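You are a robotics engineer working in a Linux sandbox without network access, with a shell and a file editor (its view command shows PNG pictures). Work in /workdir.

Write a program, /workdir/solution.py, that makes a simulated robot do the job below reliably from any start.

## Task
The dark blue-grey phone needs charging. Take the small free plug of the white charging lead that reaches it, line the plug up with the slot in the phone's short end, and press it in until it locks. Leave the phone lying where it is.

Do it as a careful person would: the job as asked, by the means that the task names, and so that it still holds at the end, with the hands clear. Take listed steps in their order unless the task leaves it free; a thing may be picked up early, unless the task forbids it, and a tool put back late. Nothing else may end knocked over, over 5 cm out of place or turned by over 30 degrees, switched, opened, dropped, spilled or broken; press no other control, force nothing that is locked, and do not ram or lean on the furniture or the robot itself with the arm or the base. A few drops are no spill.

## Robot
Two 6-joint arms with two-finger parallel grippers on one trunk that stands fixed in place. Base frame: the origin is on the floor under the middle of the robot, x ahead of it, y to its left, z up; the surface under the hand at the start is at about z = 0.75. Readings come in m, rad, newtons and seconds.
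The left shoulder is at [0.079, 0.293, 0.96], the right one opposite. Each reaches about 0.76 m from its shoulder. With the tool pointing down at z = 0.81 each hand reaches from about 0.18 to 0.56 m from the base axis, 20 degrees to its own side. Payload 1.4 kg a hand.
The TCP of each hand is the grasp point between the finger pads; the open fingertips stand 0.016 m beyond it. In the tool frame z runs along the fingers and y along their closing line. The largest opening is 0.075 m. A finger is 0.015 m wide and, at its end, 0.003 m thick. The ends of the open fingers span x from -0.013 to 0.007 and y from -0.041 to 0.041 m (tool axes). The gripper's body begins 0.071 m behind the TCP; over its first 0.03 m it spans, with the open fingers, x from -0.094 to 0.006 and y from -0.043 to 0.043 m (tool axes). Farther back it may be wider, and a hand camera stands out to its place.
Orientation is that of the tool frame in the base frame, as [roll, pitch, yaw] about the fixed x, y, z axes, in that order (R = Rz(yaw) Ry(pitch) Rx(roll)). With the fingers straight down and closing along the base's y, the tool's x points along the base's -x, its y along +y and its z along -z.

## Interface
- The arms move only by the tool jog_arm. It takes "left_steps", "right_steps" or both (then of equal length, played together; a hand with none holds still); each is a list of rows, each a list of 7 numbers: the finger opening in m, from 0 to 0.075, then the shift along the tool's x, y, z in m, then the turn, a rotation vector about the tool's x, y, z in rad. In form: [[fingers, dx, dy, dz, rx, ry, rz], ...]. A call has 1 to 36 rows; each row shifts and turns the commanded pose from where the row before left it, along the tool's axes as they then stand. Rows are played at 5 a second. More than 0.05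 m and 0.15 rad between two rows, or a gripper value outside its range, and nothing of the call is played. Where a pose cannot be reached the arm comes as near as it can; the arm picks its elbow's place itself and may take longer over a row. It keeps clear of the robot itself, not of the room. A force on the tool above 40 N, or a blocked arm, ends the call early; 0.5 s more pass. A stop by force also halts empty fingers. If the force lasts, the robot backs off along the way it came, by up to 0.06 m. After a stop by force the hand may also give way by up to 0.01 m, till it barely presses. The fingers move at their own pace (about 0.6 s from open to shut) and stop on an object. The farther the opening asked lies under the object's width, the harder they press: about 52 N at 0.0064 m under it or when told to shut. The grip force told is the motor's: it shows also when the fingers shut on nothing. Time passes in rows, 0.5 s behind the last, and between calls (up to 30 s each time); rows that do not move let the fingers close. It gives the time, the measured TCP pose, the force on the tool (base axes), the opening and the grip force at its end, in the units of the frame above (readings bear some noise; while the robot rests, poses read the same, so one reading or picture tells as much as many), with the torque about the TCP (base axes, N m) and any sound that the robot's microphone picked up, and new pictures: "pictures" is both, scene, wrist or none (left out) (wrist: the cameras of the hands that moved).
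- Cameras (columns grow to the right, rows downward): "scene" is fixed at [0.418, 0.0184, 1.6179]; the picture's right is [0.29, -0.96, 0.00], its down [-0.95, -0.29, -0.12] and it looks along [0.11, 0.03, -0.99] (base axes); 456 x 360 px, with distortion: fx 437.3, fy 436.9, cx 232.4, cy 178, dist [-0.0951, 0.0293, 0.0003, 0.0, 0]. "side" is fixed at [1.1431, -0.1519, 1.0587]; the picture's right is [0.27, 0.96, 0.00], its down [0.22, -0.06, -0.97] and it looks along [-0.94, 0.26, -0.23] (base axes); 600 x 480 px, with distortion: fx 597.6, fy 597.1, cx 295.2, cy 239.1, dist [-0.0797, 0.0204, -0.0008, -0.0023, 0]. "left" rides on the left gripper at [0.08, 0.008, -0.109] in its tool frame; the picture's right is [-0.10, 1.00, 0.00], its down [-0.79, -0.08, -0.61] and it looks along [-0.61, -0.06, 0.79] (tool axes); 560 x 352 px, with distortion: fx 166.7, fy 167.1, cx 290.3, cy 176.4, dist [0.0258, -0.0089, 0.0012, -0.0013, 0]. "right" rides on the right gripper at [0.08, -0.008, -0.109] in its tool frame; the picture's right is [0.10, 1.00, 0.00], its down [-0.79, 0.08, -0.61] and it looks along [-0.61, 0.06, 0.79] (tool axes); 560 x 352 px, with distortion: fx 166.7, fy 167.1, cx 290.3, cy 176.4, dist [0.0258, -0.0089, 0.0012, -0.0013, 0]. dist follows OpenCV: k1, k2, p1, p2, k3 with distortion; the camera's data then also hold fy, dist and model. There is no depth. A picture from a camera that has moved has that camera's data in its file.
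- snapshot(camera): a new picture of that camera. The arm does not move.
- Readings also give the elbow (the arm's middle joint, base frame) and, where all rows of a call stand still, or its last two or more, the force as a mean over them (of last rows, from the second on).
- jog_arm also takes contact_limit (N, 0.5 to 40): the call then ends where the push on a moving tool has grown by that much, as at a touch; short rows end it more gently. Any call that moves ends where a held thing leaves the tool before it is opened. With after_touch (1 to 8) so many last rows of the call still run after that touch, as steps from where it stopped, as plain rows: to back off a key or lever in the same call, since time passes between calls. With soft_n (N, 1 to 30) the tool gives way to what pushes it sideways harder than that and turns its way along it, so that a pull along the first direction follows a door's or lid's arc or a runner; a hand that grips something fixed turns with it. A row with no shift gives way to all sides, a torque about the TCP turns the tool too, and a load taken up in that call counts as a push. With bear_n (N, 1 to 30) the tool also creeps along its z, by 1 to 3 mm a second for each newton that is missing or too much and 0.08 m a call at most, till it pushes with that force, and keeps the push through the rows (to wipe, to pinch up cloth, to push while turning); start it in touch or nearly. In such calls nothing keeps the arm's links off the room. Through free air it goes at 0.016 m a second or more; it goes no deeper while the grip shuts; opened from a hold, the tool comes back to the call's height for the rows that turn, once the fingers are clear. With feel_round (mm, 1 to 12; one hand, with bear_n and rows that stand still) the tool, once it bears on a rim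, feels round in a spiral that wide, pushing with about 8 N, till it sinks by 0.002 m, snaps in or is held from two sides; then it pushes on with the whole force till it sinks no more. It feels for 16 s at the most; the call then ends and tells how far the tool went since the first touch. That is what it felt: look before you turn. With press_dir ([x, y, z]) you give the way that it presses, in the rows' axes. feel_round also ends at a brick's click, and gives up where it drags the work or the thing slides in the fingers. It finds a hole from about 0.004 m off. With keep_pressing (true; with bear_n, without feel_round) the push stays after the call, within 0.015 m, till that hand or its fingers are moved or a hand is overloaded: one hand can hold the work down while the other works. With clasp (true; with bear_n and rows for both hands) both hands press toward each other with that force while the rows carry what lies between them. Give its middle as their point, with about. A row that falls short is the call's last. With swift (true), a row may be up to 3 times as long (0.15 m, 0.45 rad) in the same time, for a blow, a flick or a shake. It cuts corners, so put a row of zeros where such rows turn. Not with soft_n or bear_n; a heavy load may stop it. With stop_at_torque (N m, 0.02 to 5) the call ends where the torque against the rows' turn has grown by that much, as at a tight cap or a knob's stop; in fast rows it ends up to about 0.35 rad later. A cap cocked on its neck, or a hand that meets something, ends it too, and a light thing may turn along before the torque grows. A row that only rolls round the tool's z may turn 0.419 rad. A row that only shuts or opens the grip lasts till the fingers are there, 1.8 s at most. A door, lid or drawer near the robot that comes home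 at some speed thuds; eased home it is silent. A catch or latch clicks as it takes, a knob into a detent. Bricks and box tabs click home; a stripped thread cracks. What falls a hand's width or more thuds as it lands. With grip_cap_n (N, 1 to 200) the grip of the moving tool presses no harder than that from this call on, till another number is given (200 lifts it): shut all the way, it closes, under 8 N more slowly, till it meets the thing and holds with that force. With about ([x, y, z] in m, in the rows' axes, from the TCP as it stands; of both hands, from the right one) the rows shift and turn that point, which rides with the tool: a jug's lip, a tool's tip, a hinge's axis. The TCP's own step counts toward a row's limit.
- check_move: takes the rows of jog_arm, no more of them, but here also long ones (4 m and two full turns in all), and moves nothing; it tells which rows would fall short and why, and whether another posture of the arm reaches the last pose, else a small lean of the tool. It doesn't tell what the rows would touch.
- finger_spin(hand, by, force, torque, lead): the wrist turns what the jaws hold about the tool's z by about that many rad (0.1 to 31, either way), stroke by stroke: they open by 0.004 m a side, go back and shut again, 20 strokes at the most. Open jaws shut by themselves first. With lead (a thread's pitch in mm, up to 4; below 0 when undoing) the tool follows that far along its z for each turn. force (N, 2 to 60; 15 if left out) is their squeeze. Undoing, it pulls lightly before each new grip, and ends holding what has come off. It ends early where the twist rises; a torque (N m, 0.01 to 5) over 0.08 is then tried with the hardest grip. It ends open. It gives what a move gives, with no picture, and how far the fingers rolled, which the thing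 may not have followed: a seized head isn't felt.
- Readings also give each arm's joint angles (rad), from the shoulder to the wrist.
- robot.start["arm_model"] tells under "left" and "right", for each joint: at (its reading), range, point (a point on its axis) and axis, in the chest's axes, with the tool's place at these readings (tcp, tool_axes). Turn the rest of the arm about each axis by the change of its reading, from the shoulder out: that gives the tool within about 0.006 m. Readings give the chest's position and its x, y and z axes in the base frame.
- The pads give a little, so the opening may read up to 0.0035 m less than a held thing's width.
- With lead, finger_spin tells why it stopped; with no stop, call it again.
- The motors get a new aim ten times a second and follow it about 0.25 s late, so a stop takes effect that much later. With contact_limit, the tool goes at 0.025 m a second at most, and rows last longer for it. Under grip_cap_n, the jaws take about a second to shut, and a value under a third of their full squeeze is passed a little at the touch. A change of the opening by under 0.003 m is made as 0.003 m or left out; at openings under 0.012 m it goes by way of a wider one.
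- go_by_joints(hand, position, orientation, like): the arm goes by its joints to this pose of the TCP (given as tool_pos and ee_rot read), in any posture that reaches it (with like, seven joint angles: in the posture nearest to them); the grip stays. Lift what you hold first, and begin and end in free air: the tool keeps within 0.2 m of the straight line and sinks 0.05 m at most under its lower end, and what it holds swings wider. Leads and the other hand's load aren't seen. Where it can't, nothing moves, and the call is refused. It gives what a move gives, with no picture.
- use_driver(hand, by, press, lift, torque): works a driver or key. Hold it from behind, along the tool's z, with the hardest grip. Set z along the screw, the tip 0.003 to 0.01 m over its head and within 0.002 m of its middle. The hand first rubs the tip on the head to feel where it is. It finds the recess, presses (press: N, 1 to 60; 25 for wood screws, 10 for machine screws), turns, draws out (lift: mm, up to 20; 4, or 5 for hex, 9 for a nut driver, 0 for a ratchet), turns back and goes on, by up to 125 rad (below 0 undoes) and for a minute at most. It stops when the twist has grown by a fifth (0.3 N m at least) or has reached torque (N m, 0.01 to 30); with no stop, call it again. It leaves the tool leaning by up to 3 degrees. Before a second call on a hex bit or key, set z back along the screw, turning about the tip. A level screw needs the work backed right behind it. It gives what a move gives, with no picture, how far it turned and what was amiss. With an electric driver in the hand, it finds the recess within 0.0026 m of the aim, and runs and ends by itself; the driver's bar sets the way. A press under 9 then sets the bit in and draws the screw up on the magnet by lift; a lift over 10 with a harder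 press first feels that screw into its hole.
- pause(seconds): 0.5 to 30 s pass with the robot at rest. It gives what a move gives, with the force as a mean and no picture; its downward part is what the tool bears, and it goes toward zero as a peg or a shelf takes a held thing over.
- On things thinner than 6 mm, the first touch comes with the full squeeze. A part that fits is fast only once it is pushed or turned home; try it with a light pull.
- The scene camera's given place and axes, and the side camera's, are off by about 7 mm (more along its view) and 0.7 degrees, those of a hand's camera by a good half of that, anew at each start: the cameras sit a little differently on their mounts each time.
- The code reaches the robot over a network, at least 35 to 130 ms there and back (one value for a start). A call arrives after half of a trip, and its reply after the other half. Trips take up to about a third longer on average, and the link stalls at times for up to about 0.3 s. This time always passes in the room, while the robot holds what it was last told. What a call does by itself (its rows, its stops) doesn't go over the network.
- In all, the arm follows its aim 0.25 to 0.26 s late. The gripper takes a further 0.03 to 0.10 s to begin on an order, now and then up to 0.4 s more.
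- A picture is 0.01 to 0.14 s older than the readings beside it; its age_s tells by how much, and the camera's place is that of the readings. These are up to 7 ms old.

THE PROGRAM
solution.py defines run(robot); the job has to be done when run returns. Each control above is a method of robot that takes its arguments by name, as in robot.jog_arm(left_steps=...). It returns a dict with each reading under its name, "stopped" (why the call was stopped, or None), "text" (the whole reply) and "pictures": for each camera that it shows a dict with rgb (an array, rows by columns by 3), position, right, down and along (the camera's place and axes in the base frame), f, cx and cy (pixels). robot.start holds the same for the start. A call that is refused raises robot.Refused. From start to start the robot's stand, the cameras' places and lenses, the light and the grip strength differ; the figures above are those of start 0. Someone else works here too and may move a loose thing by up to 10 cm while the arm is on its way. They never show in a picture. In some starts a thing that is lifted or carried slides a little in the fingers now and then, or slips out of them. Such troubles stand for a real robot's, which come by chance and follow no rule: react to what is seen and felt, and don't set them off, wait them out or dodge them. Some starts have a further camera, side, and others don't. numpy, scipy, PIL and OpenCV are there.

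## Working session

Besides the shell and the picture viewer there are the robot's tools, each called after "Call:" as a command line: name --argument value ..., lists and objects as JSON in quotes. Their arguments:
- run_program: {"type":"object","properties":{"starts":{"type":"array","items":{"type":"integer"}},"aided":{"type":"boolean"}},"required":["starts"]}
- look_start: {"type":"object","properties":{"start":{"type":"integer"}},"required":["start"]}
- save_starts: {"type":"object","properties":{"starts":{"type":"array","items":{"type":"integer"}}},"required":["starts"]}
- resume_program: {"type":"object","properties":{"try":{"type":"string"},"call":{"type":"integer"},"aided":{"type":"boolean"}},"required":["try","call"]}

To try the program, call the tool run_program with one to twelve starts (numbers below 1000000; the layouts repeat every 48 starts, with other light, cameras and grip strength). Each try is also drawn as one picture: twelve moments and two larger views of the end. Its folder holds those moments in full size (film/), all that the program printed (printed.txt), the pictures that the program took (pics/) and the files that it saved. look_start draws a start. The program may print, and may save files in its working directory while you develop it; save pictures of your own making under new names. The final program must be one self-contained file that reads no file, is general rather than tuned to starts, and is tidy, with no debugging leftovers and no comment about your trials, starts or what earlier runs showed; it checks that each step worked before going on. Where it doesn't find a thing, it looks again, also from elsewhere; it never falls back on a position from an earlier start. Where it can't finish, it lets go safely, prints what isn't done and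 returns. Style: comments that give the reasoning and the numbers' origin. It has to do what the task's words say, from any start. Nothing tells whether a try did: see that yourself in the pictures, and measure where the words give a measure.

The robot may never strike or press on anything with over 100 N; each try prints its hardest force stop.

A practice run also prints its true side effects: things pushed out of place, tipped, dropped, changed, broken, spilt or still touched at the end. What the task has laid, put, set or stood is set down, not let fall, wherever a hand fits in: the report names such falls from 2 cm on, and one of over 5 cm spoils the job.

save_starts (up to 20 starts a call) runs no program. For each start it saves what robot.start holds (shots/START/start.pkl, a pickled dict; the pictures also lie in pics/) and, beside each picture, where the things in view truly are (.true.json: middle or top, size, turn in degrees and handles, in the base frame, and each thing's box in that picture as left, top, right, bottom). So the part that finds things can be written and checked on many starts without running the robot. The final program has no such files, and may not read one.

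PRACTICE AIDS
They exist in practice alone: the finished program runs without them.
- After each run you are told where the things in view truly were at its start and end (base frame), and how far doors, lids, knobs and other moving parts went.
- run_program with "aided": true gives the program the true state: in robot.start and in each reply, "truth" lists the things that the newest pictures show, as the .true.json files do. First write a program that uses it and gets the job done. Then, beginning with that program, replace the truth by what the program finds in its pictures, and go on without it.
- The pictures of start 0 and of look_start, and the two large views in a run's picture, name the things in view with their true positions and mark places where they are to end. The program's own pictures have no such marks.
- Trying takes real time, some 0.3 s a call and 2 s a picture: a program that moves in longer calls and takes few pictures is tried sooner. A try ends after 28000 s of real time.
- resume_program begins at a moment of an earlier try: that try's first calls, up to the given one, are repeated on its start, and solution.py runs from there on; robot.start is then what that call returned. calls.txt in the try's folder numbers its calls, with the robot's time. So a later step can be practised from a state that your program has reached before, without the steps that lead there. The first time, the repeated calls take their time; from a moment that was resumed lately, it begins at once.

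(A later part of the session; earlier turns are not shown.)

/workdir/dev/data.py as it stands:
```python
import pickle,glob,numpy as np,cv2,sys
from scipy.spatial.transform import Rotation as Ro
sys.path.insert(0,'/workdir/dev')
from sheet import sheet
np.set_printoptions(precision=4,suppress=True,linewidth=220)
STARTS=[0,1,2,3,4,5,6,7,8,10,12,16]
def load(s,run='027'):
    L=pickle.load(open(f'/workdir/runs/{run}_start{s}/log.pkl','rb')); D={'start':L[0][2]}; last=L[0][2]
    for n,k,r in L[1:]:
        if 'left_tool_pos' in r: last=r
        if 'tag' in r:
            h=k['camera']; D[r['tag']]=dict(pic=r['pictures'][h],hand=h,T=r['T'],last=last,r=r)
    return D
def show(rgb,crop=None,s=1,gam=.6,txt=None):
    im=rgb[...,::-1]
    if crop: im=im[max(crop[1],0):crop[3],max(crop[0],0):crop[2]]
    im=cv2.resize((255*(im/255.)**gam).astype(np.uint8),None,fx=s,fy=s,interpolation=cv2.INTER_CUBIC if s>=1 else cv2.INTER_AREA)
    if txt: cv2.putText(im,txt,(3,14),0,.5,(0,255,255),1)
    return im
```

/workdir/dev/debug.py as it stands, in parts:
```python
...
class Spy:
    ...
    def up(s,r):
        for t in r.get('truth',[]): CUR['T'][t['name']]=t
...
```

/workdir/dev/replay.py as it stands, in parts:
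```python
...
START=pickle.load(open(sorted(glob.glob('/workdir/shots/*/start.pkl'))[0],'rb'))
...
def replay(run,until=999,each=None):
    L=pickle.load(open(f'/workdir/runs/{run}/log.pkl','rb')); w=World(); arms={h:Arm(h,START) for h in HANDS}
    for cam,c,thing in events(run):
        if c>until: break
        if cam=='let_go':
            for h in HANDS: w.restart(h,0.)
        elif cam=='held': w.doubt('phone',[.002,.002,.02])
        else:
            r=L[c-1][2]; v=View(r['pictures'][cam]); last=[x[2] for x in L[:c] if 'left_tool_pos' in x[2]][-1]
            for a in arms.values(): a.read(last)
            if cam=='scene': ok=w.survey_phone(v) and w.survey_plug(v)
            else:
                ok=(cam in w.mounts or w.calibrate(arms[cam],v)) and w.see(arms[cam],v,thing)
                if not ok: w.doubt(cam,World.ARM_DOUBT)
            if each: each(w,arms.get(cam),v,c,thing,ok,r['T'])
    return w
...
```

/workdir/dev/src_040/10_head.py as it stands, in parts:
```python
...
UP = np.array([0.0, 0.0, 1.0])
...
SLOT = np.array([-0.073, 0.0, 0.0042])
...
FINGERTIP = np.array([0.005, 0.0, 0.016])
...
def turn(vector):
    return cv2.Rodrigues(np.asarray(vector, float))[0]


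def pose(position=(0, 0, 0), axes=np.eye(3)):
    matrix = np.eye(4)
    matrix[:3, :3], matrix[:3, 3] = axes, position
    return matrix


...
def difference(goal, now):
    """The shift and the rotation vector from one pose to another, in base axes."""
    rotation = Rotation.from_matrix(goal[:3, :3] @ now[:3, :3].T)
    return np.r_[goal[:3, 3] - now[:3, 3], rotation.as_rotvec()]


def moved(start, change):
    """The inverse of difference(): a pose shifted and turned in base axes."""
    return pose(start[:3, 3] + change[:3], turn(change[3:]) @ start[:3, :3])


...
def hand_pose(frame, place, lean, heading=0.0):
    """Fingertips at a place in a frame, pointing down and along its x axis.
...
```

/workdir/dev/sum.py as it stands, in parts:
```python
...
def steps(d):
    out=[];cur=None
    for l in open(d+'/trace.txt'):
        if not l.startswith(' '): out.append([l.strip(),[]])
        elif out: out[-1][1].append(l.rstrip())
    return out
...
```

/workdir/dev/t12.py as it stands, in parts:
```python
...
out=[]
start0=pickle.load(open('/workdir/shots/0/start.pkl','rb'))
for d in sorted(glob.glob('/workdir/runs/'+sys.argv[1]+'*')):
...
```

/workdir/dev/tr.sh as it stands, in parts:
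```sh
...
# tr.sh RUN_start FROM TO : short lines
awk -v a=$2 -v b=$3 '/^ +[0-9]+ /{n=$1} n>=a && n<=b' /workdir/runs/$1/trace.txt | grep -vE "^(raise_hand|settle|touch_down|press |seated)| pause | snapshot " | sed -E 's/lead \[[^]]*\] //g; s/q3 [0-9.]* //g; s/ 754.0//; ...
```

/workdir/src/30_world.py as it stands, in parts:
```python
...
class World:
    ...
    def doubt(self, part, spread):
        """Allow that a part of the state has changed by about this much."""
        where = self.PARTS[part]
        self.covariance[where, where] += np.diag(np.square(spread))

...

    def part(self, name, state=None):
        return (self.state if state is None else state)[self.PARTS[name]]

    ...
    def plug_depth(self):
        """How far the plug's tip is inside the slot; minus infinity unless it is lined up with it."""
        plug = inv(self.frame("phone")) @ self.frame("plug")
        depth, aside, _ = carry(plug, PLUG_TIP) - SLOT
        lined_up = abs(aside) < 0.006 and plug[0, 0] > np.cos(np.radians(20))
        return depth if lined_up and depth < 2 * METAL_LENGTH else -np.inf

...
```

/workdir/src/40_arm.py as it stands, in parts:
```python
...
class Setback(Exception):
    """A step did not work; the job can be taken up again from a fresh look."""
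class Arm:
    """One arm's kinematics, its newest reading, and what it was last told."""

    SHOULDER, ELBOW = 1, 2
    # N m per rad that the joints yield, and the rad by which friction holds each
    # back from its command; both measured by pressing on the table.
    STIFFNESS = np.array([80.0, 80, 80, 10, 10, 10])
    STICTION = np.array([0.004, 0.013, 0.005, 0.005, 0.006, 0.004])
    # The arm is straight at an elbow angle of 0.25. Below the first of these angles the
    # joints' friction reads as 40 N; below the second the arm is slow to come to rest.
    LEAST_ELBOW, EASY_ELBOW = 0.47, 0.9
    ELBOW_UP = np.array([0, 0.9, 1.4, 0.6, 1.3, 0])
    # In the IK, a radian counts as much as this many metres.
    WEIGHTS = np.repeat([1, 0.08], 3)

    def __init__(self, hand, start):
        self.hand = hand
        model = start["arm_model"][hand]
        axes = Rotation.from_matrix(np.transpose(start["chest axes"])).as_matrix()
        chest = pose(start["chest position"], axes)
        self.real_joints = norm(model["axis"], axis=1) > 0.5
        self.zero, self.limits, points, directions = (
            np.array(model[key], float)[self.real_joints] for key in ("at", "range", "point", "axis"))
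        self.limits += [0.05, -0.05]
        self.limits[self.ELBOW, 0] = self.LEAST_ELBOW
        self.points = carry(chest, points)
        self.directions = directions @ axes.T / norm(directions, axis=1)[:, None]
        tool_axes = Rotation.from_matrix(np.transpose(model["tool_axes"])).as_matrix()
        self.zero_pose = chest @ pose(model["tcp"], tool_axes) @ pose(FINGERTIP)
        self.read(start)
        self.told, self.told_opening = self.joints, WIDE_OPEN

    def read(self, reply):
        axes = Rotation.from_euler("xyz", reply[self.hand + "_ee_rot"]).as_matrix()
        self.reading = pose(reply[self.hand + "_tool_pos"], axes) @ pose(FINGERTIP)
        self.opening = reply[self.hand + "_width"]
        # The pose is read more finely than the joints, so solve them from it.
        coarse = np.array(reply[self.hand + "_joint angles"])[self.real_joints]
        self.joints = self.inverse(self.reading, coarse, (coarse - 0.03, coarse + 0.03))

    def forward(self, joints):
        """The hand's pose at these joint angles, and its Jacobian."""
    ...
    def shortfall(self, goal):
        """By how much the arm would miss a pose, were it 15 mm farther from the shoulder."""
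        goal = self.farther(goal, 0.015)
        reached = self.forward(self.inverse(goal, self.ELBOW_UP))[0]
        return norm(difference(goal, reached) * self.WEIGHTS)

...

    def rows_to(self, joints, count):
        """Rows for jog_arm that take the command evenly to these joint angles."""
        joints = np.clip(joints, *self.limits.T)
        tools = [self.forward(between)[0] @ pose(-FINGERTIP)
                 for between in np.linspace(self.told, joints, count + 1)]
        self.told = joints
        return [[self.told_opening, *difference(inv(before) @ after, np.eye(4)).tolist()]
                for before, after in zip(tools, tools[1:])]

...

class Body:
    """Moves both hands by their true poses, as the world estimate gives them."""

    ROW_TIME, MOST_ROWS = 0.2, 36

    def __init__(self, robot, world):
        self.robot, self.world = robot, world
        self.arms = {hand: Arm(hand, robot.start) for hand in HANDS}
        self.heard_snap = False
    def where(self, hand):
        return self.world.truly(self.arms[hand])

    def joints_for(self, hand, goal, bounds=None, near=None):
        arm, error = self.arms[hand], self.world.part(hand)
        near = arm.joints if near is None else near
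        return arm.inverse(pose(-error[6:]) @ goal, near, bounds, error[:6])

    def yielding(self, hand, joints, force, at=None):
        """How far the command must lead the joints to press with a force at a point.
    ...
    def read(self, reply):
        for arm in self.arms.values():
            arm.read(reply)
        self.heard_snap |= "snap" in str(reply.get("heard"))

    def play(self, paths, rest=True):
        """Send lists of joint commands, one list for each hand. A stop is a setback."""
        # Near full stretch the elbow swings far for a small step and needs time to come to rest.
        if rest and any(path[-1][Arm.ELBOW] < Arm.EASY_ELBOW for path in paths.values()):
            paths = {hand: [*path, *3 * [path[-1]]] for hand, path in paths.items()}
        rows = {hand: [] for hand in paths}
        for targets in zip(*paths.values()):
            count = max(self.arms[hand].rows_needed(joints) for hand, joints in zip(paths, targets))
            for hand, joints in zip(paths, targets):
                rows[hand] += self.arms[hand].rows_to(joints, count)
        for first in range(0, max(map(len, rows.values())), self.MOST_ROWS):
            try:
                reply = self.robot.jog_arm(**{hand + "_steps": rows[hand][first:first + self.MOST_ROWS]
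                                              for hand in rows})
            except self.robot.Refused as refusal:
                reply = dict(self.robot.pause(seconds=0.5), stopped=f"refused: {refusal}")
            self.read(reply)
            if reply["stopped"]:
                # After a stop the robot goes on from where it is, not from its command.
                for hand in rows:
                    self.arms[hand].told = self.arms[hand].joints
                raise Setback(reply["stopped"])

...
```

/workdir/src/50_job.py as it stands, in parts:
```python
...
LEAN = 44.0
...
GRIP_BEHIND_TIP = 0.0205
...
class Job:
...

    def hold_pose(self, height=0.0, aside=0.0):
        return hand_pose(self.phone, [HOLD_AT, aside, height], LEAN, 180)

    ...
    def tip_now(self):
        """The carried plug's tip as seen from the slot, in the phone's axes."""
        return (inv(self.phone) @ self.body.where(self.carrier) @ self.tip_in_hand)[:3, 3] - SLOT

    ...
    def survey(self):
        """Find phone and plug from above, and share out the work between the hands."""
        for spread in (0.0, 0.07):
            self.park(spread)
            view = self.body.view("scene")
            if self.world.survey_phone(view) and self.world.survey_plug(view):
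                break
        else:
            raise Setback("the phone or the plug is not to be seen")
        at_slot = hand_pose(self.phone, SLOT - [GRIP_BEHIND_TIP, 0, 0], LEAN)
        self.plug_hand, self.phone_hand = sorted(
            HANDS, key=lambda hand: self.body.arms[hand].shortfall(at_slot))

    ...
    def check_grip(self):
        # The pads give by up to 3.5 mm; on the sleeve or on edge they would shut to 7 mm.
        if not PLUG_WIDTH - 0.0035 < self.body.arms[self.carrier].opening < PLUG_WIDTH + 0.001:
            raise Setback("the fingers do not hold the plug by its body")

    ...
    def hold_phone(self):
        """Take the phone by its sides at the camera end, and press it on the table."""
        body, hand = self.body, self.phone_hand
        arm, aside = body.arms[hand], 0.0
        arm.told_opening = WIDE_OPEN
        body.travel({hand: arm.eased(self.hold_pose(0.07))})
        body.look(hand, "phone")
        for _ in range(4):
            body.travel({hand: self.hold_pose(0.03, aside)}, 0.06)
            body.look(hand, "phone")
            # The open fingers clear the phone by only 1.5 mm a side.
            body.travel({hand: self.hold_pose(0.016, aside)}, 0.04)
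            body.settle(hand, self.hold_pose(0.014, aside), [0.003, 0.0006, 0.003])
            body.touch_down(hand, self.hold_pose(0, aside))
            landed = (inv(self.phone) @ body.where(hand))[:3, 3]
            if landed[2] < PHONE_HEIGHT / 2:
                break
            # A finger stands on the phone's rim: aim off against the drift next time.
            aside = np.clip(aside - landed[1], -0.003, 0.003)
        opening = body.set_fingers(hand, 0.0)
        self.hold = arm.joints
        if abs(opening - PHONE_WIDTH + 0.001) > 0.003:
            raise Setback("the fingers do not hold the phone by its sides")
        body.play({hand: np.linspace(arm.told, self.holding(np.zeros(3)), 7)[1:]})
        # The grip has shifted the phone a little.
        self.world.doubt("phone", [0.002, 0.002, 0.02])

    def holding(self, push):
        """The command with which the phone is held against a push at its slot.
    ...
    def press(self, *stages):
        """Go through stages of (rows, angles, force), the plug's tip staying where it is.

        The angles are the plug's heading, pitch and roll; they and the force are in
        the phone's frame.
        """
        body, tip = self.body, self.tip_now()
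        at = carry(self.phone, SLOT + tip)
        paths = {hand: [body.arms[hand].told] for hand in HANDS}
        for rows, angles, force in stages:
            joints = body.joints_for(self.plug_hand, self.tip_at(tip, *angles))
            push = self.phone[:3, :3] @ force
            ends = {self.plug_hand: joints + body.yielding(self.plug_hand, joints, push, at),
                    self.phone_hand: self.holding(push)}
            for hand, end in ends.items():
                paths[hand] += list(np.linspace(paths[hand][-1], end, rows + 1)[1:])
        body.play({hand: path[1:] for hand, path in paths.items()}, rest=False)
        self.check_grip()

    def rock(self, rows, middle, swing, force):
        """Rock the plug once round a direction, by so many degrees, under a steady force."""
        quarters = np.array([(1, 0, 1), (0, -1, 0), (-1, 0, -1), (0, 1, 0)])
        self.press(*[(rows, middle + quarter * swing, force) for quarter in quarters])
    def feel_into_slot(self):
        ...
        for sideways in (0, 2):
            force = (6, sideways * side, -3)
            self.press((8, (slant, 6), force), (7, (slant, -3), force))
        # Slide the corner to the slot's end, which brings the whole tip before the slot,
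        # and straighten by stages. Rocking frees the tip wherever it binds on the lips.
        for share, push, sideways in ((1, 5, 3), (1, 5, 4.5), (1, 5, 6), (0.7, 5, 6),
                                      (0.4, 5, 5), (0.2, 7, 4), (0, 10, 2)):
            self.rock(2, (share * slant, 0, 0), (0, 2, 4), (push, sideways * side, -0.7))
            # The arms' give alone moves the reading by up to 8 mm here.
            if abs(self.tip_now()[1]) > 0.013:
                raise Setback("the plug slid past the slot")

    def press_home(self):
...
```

View /workdir/runs/045_start20/film.png

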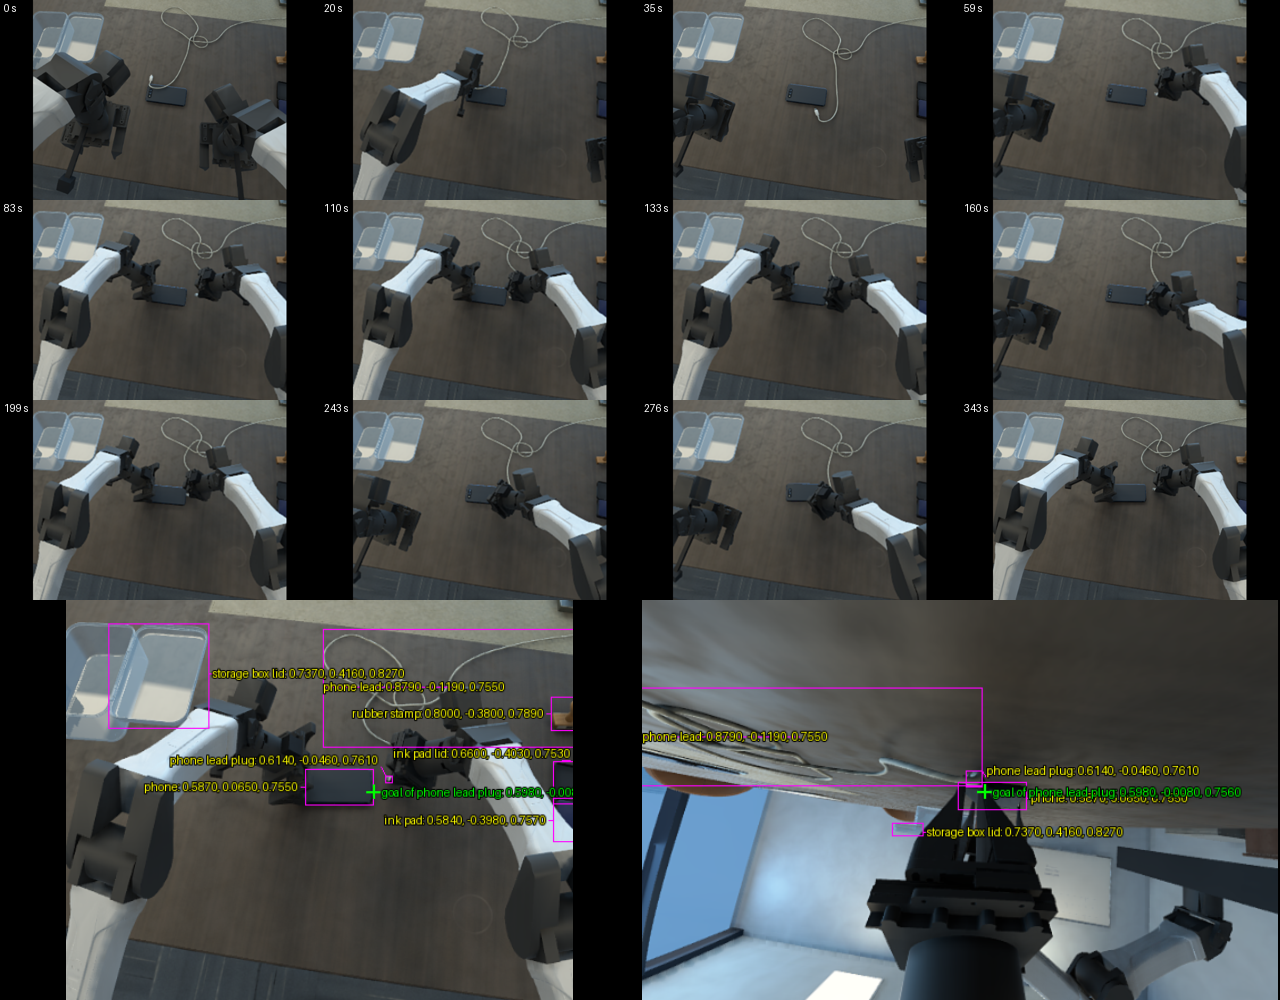

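```bash
cd /workdir; sed -n 80,150p runs/045_start20/trace.txt | grep -vE "^(raise_hand|settle|touch_down|press |seated)| pause | snapshot " | sed -E 's/lead \[[^]]*\] //g; s/ w[0-9.]+//g; s/ 90 z.*//; s/F\[[^]]*\]//g; s/ plug \[.*//; s/depth -inf //' | awk '/^feel/{f=1} {if(!f) sub(/ tip .* ph /," ph "); else sub(/ l[0-9]+ \[[^]]*\] l[0-9.]+ r[-0-9.]+ h[-0-9.]+ d[0-9]+ q3 [0-9.]+/,""); print}' | cut -c1-190
```

```text
hold_phone
   36 t62 l12 [59.8 15.3 68.3] l43.7 r-0.3 h-179.9 d4 q3 0.99  ph [580.0 63.0 754.0] 0
      fit phone_outline 0.97 0.97 L[-6.4 9.7 -9.2][1.4 4.6 1.4] R[-2.4 7.9 2.4][-0.6 -7.5 4.8] ph [575.7 65.8] 90.2
   39 t65 l4 [53.8 -0.3 32.4] l44.3 r0.4 h-179.9 d7 q3 0.94  ph [580.0 63.0 754.0] 0
      fit phone_outline 0.95 0.95 L[-6.7 10.1 -9.0][1.8 4.6 1.5] R[-2.4 7.8 2.4][-0.5 -7.5 4.8] ph [575.6 65.8] 90.2
   42 t68 l3 [53.6 -1.5 13.2] l43.9 r0.2 h180.0 d6 q3 0.94  ph [580.0 63.0 754.0] 0
   43 t69 l1 [54.4 -0.7 12.1] l43.9 r0.1 h-180.0 d6 q3 0.94  ph [580.0 63.0 754.0] 0
   44 t70 l1 [53.5 3.2 11.9] l44.1 r-0.7 h179.8 d4 q3 0.94  ph [580.0 63.0 754.0] 0
   45 t71 l1 [54.0 -0.8 13.4] l43.8 r0.1 h179.6 d5 q3 0.92  ph [580.0 63.0 754.0] 0
   46 t71 l1 [54.9 1.3 11.3] l43.8 r-0.3 h-179.9 d10 q3 0.95  ph [580.0 63.0 754.0] 0
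   47 t72 l1 [54.5 2.5 11.7] l43.8 r-0.4 h-179.9 d12 q3 0.95  ph [580.0 63.0 754.0] 0
   48 t73 l1 [53.9 -0.6 15.4] l44.1 r0.0 h-179.8 d10 q3 0.94  ph [580.0 63.0 754.0] 0
   49 t78 l21 [52.6 -1.5 8.6] l45.3 r0.6 h-179.9 d23 q3 0.97  ph [580.0 63.0 754.0] 0
   50 t79 l2 [56.9 3.2 23.7] l43.0 r-0.7 h180.0 d15 q3 0.93  ph [580.0 63.0 754.0] 0
      fit phone_outline 0.93 0.93 L[-7.5 10.1 -9.9][1.8 4.8 1.4] R[-2.4 7.8 2.4][-0.5 -7.5 4.8] ph [575.6 65.8] 90.2
   53 t82 l2 [53.9 -0.5 16.1] l43.7 r0.3 h-180.0 d10 q3 0.95  ph [580.0 63.0 754.0] 0
   54 t82 l1 [53.7 3.4 12.2] l44.1 r-0.2 h179.9 d7 q3 0.98  ph [580.0 63.0 754.0] 0
   55 t83 l1 [53.5 0.3 13.8] l44.3 r0.2 h-179.9 d6 q3 0.96  ph [580.0 63.0 754.0] 0
   56 t84 l1 [53.7 2.5 13.1] l43.8 r-0.1 h179.8 d3 q3 0.97  ph [580.0 63.0 754.0] 0
   57 t85 l1 [53.9 2.6 14.3] l43.8 r-0.2 h179.9 d3 q3 0.96  ph [580.0 63.0 754.0] 0
   58 t86 l1 [53.2 -1.9 15.5] l44.1 r0.8 h179.8 d5 q3 0.96  ph [580.0 63.0 754.0] 0
   59 t86 l1 [53.9 2.9 14.1] l44.0 r-0.3 h179.8 d6 q3 0.96  ph [580.0 63.0 754.0] 0
   60 t90 l13 [52.7 2.5 7.1] l44.7 r-0.0 h179.8 d21 q3 0.98  ph [580.0 63.0 754.0] 0
   61 t90 l2 [55.6 -1.0 29.8] l43.6 r-0.4 h-179.8 d8 q3 0.90  ph [580.0 63.0 754.0] 0
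      fit phone_outline 0.93 0.93 L[-7.6 10.0 -10.0][1.8 4.8 1.5] R[-2.4 7.8 2.3][-0.5 -7.5 4.8] ph [575.6 65.8] 90.2
   64 t94 l2 [54.2 -0.5 14.9] l43.9 r0.4 h-179.8 d9 q3 0.96  ph [580.0 63.0 754.0] 0
   65 t97 l12 [54.4 0.1 -1.0] l43.8 r-0.5 h-179.9 d12 q3 0.94  ph [580.0 63.0 754.0] 0
   66 t98 l4 [54.0 -0.4 -0.7] l43.8 r-0.3 h180.0 d12 q3 0.93  ph [581.0 62.0 754.0] 0
   67 t100 l6 [56.3 -0.2 -4.8] l43.3 r-0.7 h-179.6 d74 q3 0.93  ph [581.0 62.0 754.0] 0
feel_into_slot
      fit phone_outline 0.89 0.87 L[-8.0 10.0 -9.9][1.8 4.8 1.5] R[-2.4 7.5 3.7][-0.3 -7.3 4.6] ph [575.7 66.0] 90.4
   70 t104 r7 [-100.1 3.1 13.8] l38.2 r0.2 h-10.2 d8 q3 0.57  tip [-7.7 -0.4 10.5] T tip [-11.9 -0.1 9.8] y-11 p-7 ph [581.0 62.0 754.0] 0
   71 t107 r14 [-100.0 1.9 1.8] l38.0 r0.3 h-10.0 d16 q3 0.53  tip [-7.6 -1.6 -1.5] T tip [-11.9 -1.1 -2.2] y-11 p-7 ph [581.0 62.0 754.0] 0
   72 t108 r4 [-97.3 0.6 2.2] l38.4 r0.0 h-10.2 d18 q3 0.54  tip [-4.9 -2.9 -1.0] T tip [-9.9 -2.1 -2.2] y-11 p-7 ph [581.0 62.0 754.0] 0
   73 t110 r4 [-96.4 -0.5 1.5] l38.1 r0.4 h-10.4 d16 q3 0.45  tip [-4.0 -4.0 -1.7] T tip [-9.9 -3.1 -2.2] y-11 p-7 ph [581.0 62.0 754.0] 0
   74 t111 r4 [-90.1 0.1 2.6] l38.1 r-0.2 h-10.0 d2 q3 0.46  tip [2.3 -3.4 -0.7] T tip [-3.9 -1.1 -2.2] y-11 p-7 ph [581.0 62.0 754.0] 0
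   75 t112 r4 [-90.4 -3.5 8.5] l38.9 r-0.7 h-10.1 d2 q3 0.46  tip [2.0 -6.9 5.6] T tip [-1.8 -1.8 4.1] y-10 p-6 ph [581.0 62.0 754.0] 0
   76 t114 r4 [-86.9 -4.2 2.1] l38.9 r-0.5 h-9.9 d14 q3 0.37  tip [5.6 -7.6 -0.8] T tip [-0.9 -5.1 -1.9] y-11 p-6 ph [581.0 62.0 754.0] 0
   77 t115 r4 [-87.0 -3.2 5.6] l39.0 r-0.9 h-9.9 d4 q3 0.47  tip [5.4 -6.6 2.6] T tip [-0.9 -3.1 1.1] y-11 p-6 ph [581.0 62.0 754.0] 0
   78 t117 r4 [-87.2 -1.5 9.9] l37.7 r-0.9 h-10.3 d3 q3 0.43  tip [5.2 -5.1 6.5] T tip [-0.9 -2.1 4.8] y-11 p-7 ph [581.0 62.0 754.0] 0
   79 t118  r5 [-84.3 3.1 4.6] l38.2 r0.2 h-9.8 d38 q3 0.44  tip [8.1 -0.2 1.4] T tip [-0.9 0.9 -0.2] y-11 p-7 ph [581.0 63.0 754.0] 0
   80 t122  r15 [-85.6 6.0 4.6] l39.5 r1.2 h-10.3 d36 q3 0.55  tip [6.7 2.5 1.8] T tip [-0.9 0.9 0.1] y-11 p-6 ph [581.0 63.0 754.0] 0
   81 t126  r15 [-85.4 7.7 3.4] l39.7 r1.0 h-9.8 d45 q3 0.59  tip [7.0 4.3 0.7] T tip [-0.9 0.9 0.1] y-11 p-6 ph [581.0 63.0 754.0] 0
   82 t128  r8 [-85.3 15.2 2.4] l43.5 r1.2 h-9.5 d40 q3 0.83  tip [7.0 11.9 1.0] T tip [-0.8 8.9 -0.8] y-11 p-2 ph [581.0 63.0 754.0] 0
   83 t130  r8 [-85.8 29.5 1.6] l42.7 r2.6 h-9.7 d44 q3 0.92  tip [6.5 26.1 -0.1] T tip [-0.8 21.9 -1.1] y-11 p-3 ph [582.0 64.0 754.0] 0
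let_go
```

```bash
cd /workdir; cat > dev/r1.py <<'E'
from replay import *
exec(open('/workdir/src/50_job.py').read())
def thaw(f):
    class R: start=START
    j=Job(R); a,w,arms,n,T=pickle.load(open(f,'rb')); vars(j).update(a); vars(j.world).update(w)
    for h in arms: vars(j.body.arms[h]).update(arms[h])
    return j
if __name__=='__main__':
  for f in sys.argv[1:]:
    j=thaw(sorted(glob.glob(f'/workdir/runs/{f}/ck_*_feel_into_slot.pkl'))[0]); arm=j.body.arms['right']; arm.limits[2,0]=.26
    print(f,'err',(j.world.part('right')[:6]*57.3).round(1),(j.world.part('right')[6:]*1e3).round(),'phone',j.world.part('phone').round(3))
    for hd in (-10,-5,0):
        o=[]
        for lean in (40,42,44,46,48,50):
            g=hand_pose(j.phone,SLOT*[1,1,0]-[.017,0,0],lean,hd); q=j.body.joints_for('right',g); arm2=arm.forward(q+j.world.part('right')[:6])[0]
            m=difference(g,pose(j.world.part('right')[6:])@arm2); o.append(f'{q[2]:.2f}/{norm(m[:3])*1e3:.0f}mm/{norm(m[3:])*57.3:.1f}')
        print('  heading',hd,*o, q.round(2))
E
cd dev; python3 r1.py 045_start20 045_start25 044_start15 038_start0 038_start5 045_start22 045_start17
```

```text
045_start20 err [ 0.7 -0.2  0.4 -3.5  1.  -6.1] [-19.   2.   0.] phone [0.576 0.066 1.574]
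  heading -10 0.58/0mm/0.0 0.67/0mm/0.0 0.74/0mm/0.0 0.81/0mm/0.0 0.86/0mm/0.0 0.91/0mm/0.0 [ 0.3   1.22  0.91  0.56  0.81 -0.78]
  heading -5 0.26/0mm/0.5 0.37/0mm/0.0 0.51/0mm/0.0 0.60/0mm/0.0 0.67/0mm/0.0 0.72/0mm/0.0 [ 0.29  1.31  0.72  0.74  0.77 -0.89]
  heading 0 0.26/1mm/2.6 0.26/1mm/2.0 0.26/1mm/1.5 0.26/0mm/0.9 0.26/0mm/0.4 0.32/0mm/0.0 [ 0.29  1.51  0.32  1.04  0.73 -1.02]
045_start25 err [-0.4  0.1  0.5  1.3 -3.3 -0.5] [-3. -9. -0.] phone [0.57  0.065 1.574]
  heading -10 0.86/0mm/0.0 0.92/0mm/0.0 0.97/0mm/0.0 1.02/0mm/0.0 1.06/0mm/0.0 1.10/0mm/0.0 [ 0.35  1.13  1.1   0.35  0.9  -0.84]
  heading -5 0.72/0mm/0.0 0.78/0mm/0.0 0.83/0mm/0.0 0.88/0mm/0.0 0.93/0mm/0.0 0.97/0mm/0.0 [ 0.34  1.19  0.97  0.5   0.85 -0.95]
  heading 0 0.49/0mm/0.0 0.58/0mm/0.0 0.64/0mm/0.0 0.70/0mm/0.0 0.74/0mm/0.0 0.79/0mm/0.0 [ 0.34  1.27  0.79  0.69  0.82 -1.08]
044_start15 err [-0.2 -0.   0.2 -0.2 -1.9 -0.5] [-5. -4. -1.] phone [0.576 0.067 1.585]
  heading -10 0.73/0mm/0.0 0.80/0mm/0.0 0.86/0mm/0.0 0.91/0mm/0.0 0.96/0mm/0.0 1.01/0mm/0.0 [ 0.34  1.18  1.01  0.45  0.86 -0.87]
  heading -5 0.53/0mm/0.0 0.62/0mm/0.0 0.69/0mm/0.0 0.75/0mm/0.0 0.80/0mm/0.0 0.85/0mm/0.0 [ 0.33  1.25  0.85  0.61  0.82 -0.98]
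  heading 0 0.26/0mm/1.1 0.26/0mm/0.5 0.32/0mm/0.0 0.47/0mm/0.0 0.55/0mm/0.0 0.61/0mm/0.0 [ 0.32  1.36  0.61  0.83  0.78 -1.11]
038_start0 err [ 0.1 -0.1  0.1 -1.2  0.9 -2.8] [-8.  3. -1.] phone [0.582 0.063 1.566]
  heading -10 0.71/0mm/0.0 0.78/0mm/0.0 0.84/0mm/0.0 0.89/0mm/0.0 0.94/0mm/0.0 0.99/0mm/0.0 [ 0.31  1.18  0.99  0.48  0.81 -0.83]
  heading -5 0.48/0mm/0.0 0.58/0mm/0.0 0.66/0mm/0.0 0.72/0mm/0.0 0.78/0mm/0.0 0.83/0mm/0.0 [ 0.3   1.26  0.83  0.65  0.77 -0.95]
  heading 0 0.26/1mm/1.4 0.26/0mm/0.8 0.26/0mm/0.2 0.40/0mm/0.0 0.50/0mm/0.0 0.57/0mm/0.0 [ 0.29  1.38  0.57  0.87  0.74 -1.07]
038_start5 err [-0.2  0.1  0.2 -1.1  0.4 -2.9] [-1. -1.  1.] phone [0.586 0.062 1.58 ]
  heading -10 0.70/0mm/0.0 0.77/0mm/0.0 0.83/0mm/0.0 0.89/0mm/0.0 0.94/0mm/0.0 0.98/0mm/0.0 [ 0.32  1.19  0.98  0.48  0.82 -0.84]
  heading -5 0.47/0mm/0.0 0.58/0mm/0.0 0.65/0mm/0.0 0.71/0mm/0.0 0.77/0mm/0.0 0.81/0mm/0.0 [ 0.31  1.26  0.81  0.65  0.78 -0.96]
  heading 0 0.26/1mm/1.4 0.26/0mm/0.9 0.26/0mm/0.3 0.37/0mm/0.0 0.48/0mm/0.0 0.55/0mm/0.0 [ 0.31  1.39  0.55  0.89  0.74 -1.08]
045_start22 err [-0.1  0.1  0.4 -0.4  1.7 -0.5] [-3.  2.  1.] phone [0.583 0.013 1.563]
  heading -10 0.93/0mm/0.0 0.97/0mm/0.0 1.01/0mm/0.0 1.05/0mm/0.0 1.08/0mm/0.0 1.12/0mm/0.0 [ 0.22  1.12  1.12  0.47  0.76 -0.97]
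  heading -5 0.79/0mm/0.0 0.83/0mm/0.0 0.87/0mm/0.0 0.91/0mm/0.0 0.94/0mm/0.0 0.97/0mm/0.0 [ 0.22  1.18  0.97  0.64  0.72 -1.1 ]
  heading 0 0.60/0mm/0.0 0.64/0mm/0.0 0.68/0mm/0.0 0.71/0mm/0.0 0.74/0mm/0.0 0.77/0mm/0.0 [ 0.21  1.28  0.77  0.84  0.7  -1.23]
045_start17 err [-0.5  0.6  0.4  5.4  0.1 -3.7] [11. -1. -1.] phone [0.57  0.009 1.575]
  heading -10 1.16/0mm/0.0 1.19/0mm/0.0 1.22/0mm/0.0 1.25/0mm/0.0 1.28/0mm/0.0 1.31/0mm/0.0 [ 0.24  1.01  1.31  0.28  0.79 -0.92]
  heading -5 1.06/0mm/0.0 1.09/0mm/0.0 1.12/0mm/0.0 1.14/0mm/0.0 1.17/0mm/0.0 1.19/0mm/0.0 [ 0.23  1.06  1.19  0.43  0.75 -1.05]
  heading 0 0.94/0mm/0.0 0.96/0mm/0.0 0.99/0mm/0.0 1.01/0mm/0.0 1.03/0mm/0.0 1.04/0mm/0.0 [ 0.23  1.13  1.04  0.61  0.72 -1.18]
```

```bash
cd /workdir; python3 - <<'E'
p='src/40_arm.py'; s=open(p).read()
a=s.index("    def rows_to(self"); b=s.index("class Body")
s=s[:a]+'''    def steps_to(self, joints, count):
        """The tool's shifts and turns, in its own axes, as the command goes evenly to these joints."""
        tools = [self.forward(between)[0] @ pose(-FINGERTIP)
                 for between in np.linspace(self.told, joints, count + 1)]
        return np.array([difference(inv(before) @ after, np.eye(4))
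                         for before, after in zip(tools, tools[1:])])

    def rows_needed(self, joints):
        # A row may go 0.05 m and 0.15 rad; leave a tenth to spare.
        sizes = norm(self.steps_to(joints, 6).reshape(-1, 2, 3), axis=2)
        return int(6 * np.max(sizes / [0.045, 0.135])) + 1

    def rows_to(self, joints, count):
        """Rows for jog_arm that take the command to these joint angles."""
        steps, self.told = self.steps_to(joints, count), joints
        return [[self.told_opening, *step] for step in steps.tolist()]


'''+s[b:]
s=s.replace('''        self.limits += [0.05, -0.05]
        self.limits[self.ELBOW, 0] = self.LEAST_ELBOW
''','''        self.limits += [0.05, -0.05]
        self.limits[self.ELBOW, 0] = self.LEAST_ELBOW
''')
open(p,'w').write(s)
import pickle,glob
st=pickle.load(open('shots/0/start.pkl','rb')); print(st['arm_model']['right']['range'])
import numpy as np
for run in sorted(glob.glob('runs/04[45]*')):
    L=pickle.load(open(run+'/log.pkl','rb')); 
    Q={h:np.array([r[h+'_joint angles'] for n,k,r in L if h+'_joint angles' in r]) for h in('left','right')}
    if run[-2:] in('20','25','13','26'): print(run[5:],*[f"{h} {Q[h].min(0).round(2)} {Q[h].max(0).round(2)}" for h in Q])
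E
```

```text
[[-2.58309, 3.01942], [-1.53589, 2.05949], [0.0, 0.0], [0.03491, 3.05433], [-1.53589, 1.53589], [0.03491, 3.10669], [-2.05949, 2.05949]]
044_start13 left [ 0.09 -0.21  0.    1.56  0.3   0.84 -1.14] [ 0.35  0.82  0.    2.19  0.72  1.5  -0.12] right [ 0.08 -0.2   0.    0.92  0.05  0.77 -1.13] [0.79 1.14 0.   2.18 0.87 2.06 0.74]
045_start13 left [ 0.08 -0.22  0.    1.54  0.33  0.84 -1.14] [ 0.35  0.82  0.    2.19  0.72  1.5  -0.12] right [ 0.07 -0.2   0.    0.95  0.09  0.74 -1.09] [0.79 1.12 0.   2.19 0.85 2.09 0.74]
045_start20 left [ 0.08 -0.21  0.    0.86 -0.06  0.78 -1.36] [0.74 1.17 0.   2.19 0.99 2.21 0.83] right [ 0.08 -0.21  0.    0.26 -0.18  0.8  -1.1 ] [0.64 1.51 0.   2.22 1.14 1.66 0.2 ]
045_start25 left [ 0.08 -0.2   0.    0.88 -0.    0.79 -1.35] [0.75 1.18 0.   2.19 0.98 2.21 0.83] right [ 0.05 -0.2   0.    0.61 -0.31  0.84 -1.12] [0.67 1.29 0.   2.21 0.99 1.7  0.06]
045_start26 left [ 0.06 -0.2   0.    0.99  0.67  0.83 -1.08] [ 0.39  1.13  0.    2.19  0.83  1.5  -0.1 ] right [ 0.08 -0.2   0.    0.93  0.34  0.72 -1.38] [0.65 1.18 0.   2.19 0.82 1.99 0.6 ]
```

```bash
cd /workdir; python3 - <<'E'
p='src/40_arm.py'; s=open(p).read()
s=s.replace('''    # The arm is straight at an elbow angle of 0.25. Below the first of these angles the
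    # joints' friction reads as 40 N; below the second the arm is slow to come to rest.
    LEAST_ELBOW, EASY_ELBOW = 0.47, 0.9
''','''    # Elbow angles: where the arm is straight; below which the joints' friction can read as
    # 40 N; below which fine moves go astray; below which the arm is slow to come to rest.
    STRAIGHT_ELBOW, LEAST_ELBOW, STEADY_ELBOW, EASY_ELBOW = 0.25, 0.47, 0.72, 0.9
''')
s=s.replace('''        self.zero, self.limits, points, directions = (
            np.array(model[key], float)[self.real_joints] for key in ("at", "range", "point", "axis"))
        self.limits += [0.05, -0.05]
        self.limits[self.ELBOW, 0] = self.LEAST_ELBOW
''','''        self.zero, self.range, points, directions = (
            np.array(model[key], float)[self.real_joints] for key in ("at", "range", "point", "axis"))
        # Commands keep within range, and the goals of moves within the narrower limits.
        self.range[self.ELBOW, 0] = self.STRAIGHT_ELBOW
        self.range += [0.02, -0.02]
        self.limits = self.range + [0.03, -0.03]
        self.limits[self.ELBOW, 0] = self.LEAST_ELBOW
''')
s=s.replace('''        # Near full stretch the elbow swings far''','''        paths = {hand: np.clip(path, *self.arms[hand].range.T) for hand, path in paths.items()}
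        # Near full stretch the elbow swings far''')
open(p,'w').write(s)

p='src/30_world.py'; s=open(p).read()
s=s.replace('''    def part(self, name, state=None):''','''    def swing(self, thing, pivot, angle):
        """Note that a thing was turned on the table about a point."""
        values = self.part(thing)
        values[:2] = pivot[:2] + turn(angle * UP)[:2, :2] @ (values[:2] - pivot[:2])
        values[2] += angle

    def part(self, name, state=None):''')
open(p,'w').write(s)

p='src/50_job.py'; s=open(p).read()
s=s.replace('''        body.play({hand: np.linspace(arm.told, self.holding(np.zeros(3)), 7)[1:]})
        # The grip has shifted the phone a little.
        self.world.doubt("phone", [0.002, 0.002, 0.02])
''','''        self.ease_reach()
        body.play({hand: np.linspace(arm.told, self.holding(np.zeros(3)), 7)[1:]})
        # The grip has shifted the phone a little.
        self.world.doubt("phone", [0.002, 0.002, 0.02])

    def ease_reach(self):
        """If the plug's arm would be too straight at the slot, turn the phone by a few degrees.

        Each degree about the holding fingers gains 4 mm of reach and shifts the phone by 1 mm.
        """
        body, hand = self.body, self.phone_hand
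        grip, step, angle = body.where(hand), -np.radians(self.near_side), 0.0
        things = ["phone", "plug"] if self.world.plug_depth() > 0 else ["phone"]
        while abs(angle) < np.radians(8):
            joints = body.joints_for(self.plug_hand, self.inserting_pose(), near=Arm.ELBOW_UP)
            if joints[Arm.ELBOW] > Arm.STEADY_ELBOW:
                break
            angle += step
            for thing in things:
                self.world.swing(thing, grip[:3, 3], step)
        if angle:
            # Turn before bearing down, while the table's friction is small.
            self.hold = body.joints_for(hand, moved(grip, np.r_[0, 0, 0, angle * UP]))
            lightly = self.hold + body.yielding(hand, self.hold, -2 * UP)
            body.play({hand: np.linspace(body.arms[hand].told, lightly, 7)[1:]})
''')
s=s.replace('''    def hold_pose(self, height''','''    def inserting_pose(self):
        """About where the hand is as the plug goes home."""
        return hand_pose(self.phone, SLOT * [1, 0, 0] - [GRIP_BEHIND_TIP, 0, 0], LEAN)

    def hold_pose(self, height''')
s=s.replace('''        at_slot = hand_pose(self.phone, SLOT - [GRIP_BEHIND_TIP, 0, 0], LEAN)
        self.plug_hand, self.phone_hand = sorted(
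            HANDS, key=lambda hand: self.body.arms[hand].shortfall(at_slot))''','''        self.plug_hand, self.phone_hand = sorted(
            HANDS, key=lambda hand: self.body.arms[hand].shortfall(self.inserting_pose()))''')
s=s.replace('''            # The arms' give alone moves the reading by up to 8 mm here.
            if abs(self.tip_now()[1]) > 0.013:
                raise Setback("the plug slid past the slot")
''','')
s=s.replace('''        body.play({hand: path[1:] for hand, path in paths.items()}, rest=False)
        self.check_grip()
''','''        body.play({hand: path[1:] for hand, path in paths.items()}, rest=False)
        self.check_grip()
        # The arms' give alone moves the reading by up to 20 mm ahead and 8 mm aside or up.
        if np.any(np.abs(self.tip_now()) > [0.028, 0.013, 0.013]):
            raise Setback("the plug slid past the slot")
''')
open(p,'w').write(s)
E
dev/build.sh dev; python3 - <<'E'
import re,glob,numpy as np
R=[]
for d in glob.glob('/workdir/runs/04[45]*'):
    if d.endswith('start20'): continue
    t=open(d+'/trace.txt').read()
    for part in t.split('\nfeel_into_slot')[1:]:
        part=re.split(r'\nlet_go',part)[0]
        if 'snap' not in part: continue
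        v=np.array([list(map(float,m.split())) for m in re.findall(r' tip \[(.*?)\] T tip',part.split('\npress ',1)[1])]); R.append(np.r_[v.min(0),v.max(0)])
R=np.array(R); print(R.min(0),R.max(0),np.sort(R[:,4])[-5:])
E
```

```text
[-2.2 -5.  -1.3 -0.1  5.8  1.5] [ 7.5  2.3  1.9 22.1 33.1  6.2] [ 7.6  7.6  8.8 22.7 33.1]
```

Call:
run_program --starts '[20,25,15,30,27,68]' --aided true

```text
start 20: the program ran to its end; ended at 159 s after 88 calls; force stops 0; side effects: none; picture: runs/046_start20/film.png
truly, at the start (base frame, m): phone lead plug middle [0.64, 0.13, 0.753], turned -90.0 degrees; phone middle [0.58, 0.063, 0.754], turned 180.0 degrees; ink pad middle [0.584, -0.398, 0.757], turned -94.0 degrees
truly, at the end (base frame, m): phone lead plug middle [0.568, -0.015, 0.754], turned -5.0 degrees; phone middle [0.575, 0.068, 0.754], turned 175.0 degrees; ink pad middle [0.584, -0.398, 0.757], turned -94.0 degrees; ink pad lid middle [0.66, -0.403, 0.753], turned to 179.5 degrees (shut 0.0, open 180.0); storage box lid middle [0.737, 0.416, 0.827], turned to 182.3 degrees (shut 0.0, open 182.0)
truly, parts that move: ink pad lid turns from 0 (shut) to 180 (open) degrees: 179.5 at the start, 179.5 to 179.5 on the way, 179.5 at the end; storage box lid turns from 0 (shut) to 182 (open) degrees: 182.3 at the start, 182.3 to 182.3 on the way, 182.3 at the end
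Plugged in.

start 25: the program ran to its end; ended at 169 s after 94 calls; force stops 0; side effects: none; picture: runs/046_start25/film.png
truly, at the start (base frame, m): phone lead plug middle [0.64, 0.13, 0.753], turned -90.0 degrees; phone middle [0.58, 0.063, 0.754], turned 180.0 degrees
truly, at the end (base frame, m): phone lead plug middle [0.579, -0.017, 0.754], turned -1.0 degrees; phone middle [0.579, 0.066, 0.754], turned 180.0 degrees; ink pad middle [0.584, -0.398, 0.757], turned -94.0 degrees; ink pad lid middle [0.66, -0.403, 0.753], turned to 179.5 degrees (shut 0.0, open 180.0); storage box lid middle [0.737, 0.416, 0.827], turned to 182.3 degrees (shut 0.0, open 182.0)
truly, parts that move: ink pad lid turns from 0 (shut) to 180 (open) degrees: 179.5 at the start, 179.5 to 179.5 on the way, 179.5 at the end; storage box lid turns from 0 (shut) to 182 (open) degrees: 182.3 at the start, 182.3 to 182.3 on the way, 182.3 at the end
Setback: stopped in row 16 (right hand): the arm was blocked (hand on something outside); the commanded pose is now the measured one
Plugged in.

start 15: the program ran to its end; ended at 159 s after 84 calls; force stops 0; side effects: none; picture: runs/046_start15/film.png
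truly, at the start (base frame, m): phone lead plug middle [0.64, 0.13, 0.753], turned -90.0 degrees; phone middle [0.58, 0.063, 0.754], turned -180.0 degrees; ink pad middle [0.584, -0.397, 0.757], turned -94.0 degrees
truly, at the end (base frame, m): phone lead plug middle [0.573, -0.015, 0.754], turned -3.0 degrees; phone middle [0.577, 0.068, 0.754], turned 177.0 degrees; ink pad middle [0.584, -0.397, 0.757], turned -94.0 degrees; ink pad lid middle [0.66, -0.403, 0.753], turned to 179.5 degrees (shut 0.0, open 180.0); storage box lid middle [0.737, 0.416, 0.827], turned to 182.3 degrees (shut 0.0, open 182.0)
truly, parts that move: ink pad lid turns from 0 (shut) to 180 (open) degrees: 179.5 at the start, 179.5 to 179.5 on the way, 179.5 at the end; storage box lid turns from 0 (shut) to 182 (open) degrees: 182.3 at the start, 182.3 to 182.3 on the way, 182.3 at the end
Plugged in.

start 30: the program ran to its end; ended at 114 s after 67 calls; force stops 0; side effects: none; picture: runs/046_start30/film.png
truly, at the start (base frame, m): phone lead plug middle [0.59, 0.03, 0.753], turned -90.0 degrees; phone middle [0.53, -0.037, 0.754], turned 180.0 degrees
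truly, at the end (base frame, m): phone lead plug middle [0.531, -0.118, 0.754], turned 1.0 degrees; phone middle [0.529, -0.035, 0.754], turned -179.0 degrees; ink pad middle [0.534, -0.498, 0.757], turned -94.0 degrees; storage box lid middle [0.687, 0.316, 0.827], turned to 182.3 degrees (shut 0.0, open 182.0); ink pad lid middle [0.61, -0.503, 0.753], turned to 179.5 degrees (shut 0.0, open 180.0); storage box middle [0.678, 0.461, 0.798], turned -87.0 degrees
truly, parts that move: storage box lid turns from 0 (shut) to 182 (open) degrees: 182.3 at the start, 182.3 to 182.3 on the way, 182.3 at the end; ink pad lid turns from 0 (shut) to 180 (open) degrees: 179.5 at the start, 179.5 to 179.5 on the way, 179.5 at the end
Plugged in.

start 27: the program ran to its end; ended at 156 s after 84 calls; force stops 0; side effects: none; picture: runs/046_start27/film.png
truly, at the start (base frame, m): phone lead plug middle [0.64, 0.08, 0.753], turned -90.0 degrees; phone middle [0.58, 0.013, 0.754], turned 180.0 degrees
truly, at the end (base frame, m): phone lead plug middle [0.582, -0.063, 0.754], turned 0.0 degrees; phone middle [0.581, 0.021, 0.754], turned -179.0 degrees; ink pad middle [0.584, -0.448, 0.757], turned -94.0 degrees; ink pad lid middle [0.66, -0.453, 0.753], turned to 179.5 degrees (shut 0.0, open 180.0); storage box lid middle [0.737, 0.366, 0.827], turned to 182.3 degrees (shut 0.0, open 182.0)
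truly, parts that move: ink pad lid turns from 0 (shut) to 180 (open) degrees: 179.5 at the start, 179.5 to 179.5 on the way, 179.5 at the end; storage box lid turns from 0 (shut) to 182 (open) degrees: 182.3 at the start, 182.3 to 182.3 on the way, 182.3 at the end
Plugged in.

start 68: the program ran to its end; ended at 153 s after 82 calls; force stops 0; side effects: none; picture: runs/046_start68/film.png
truly, at the start (base frame, m): phone lead plug middle [0.64, 0.13, 0.753], turned -90.0 degrees; phone middle [0.58, 0.063, 0.754], turned 180.0 degrees
truly, at the end (base frame, m): phone lead plug middle [0.57, -0.012, 0.754], turned -3.0 degrees; phone middle [0.575, 0.072, 0.754], turned 177.0 degrees; ink pad middle [0.584, -0.398, 0.757], turned -94.0 degrees; ink pad lid middle [0.66, -0.403, 0.753], turned to 179.5 degrees (shut 0.0, open 180.0); storage box lid middle [0.737, 0.416, 0.827], turned to 182.3 degrees (shut 0.0, open 182.0)
truly, parts that move: ink pad lid turns from 0 (shut) to 180 (open) degrees: 179.5 at the start, 179.5 to 179.5 on the way, 179.5 at the end; storage box lid turns from 0 (shut) to 182 (open) degrees: 182.3 at the start, 182.3 to 182.3 on the way, 182.3 at the end
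Plugged in.
```

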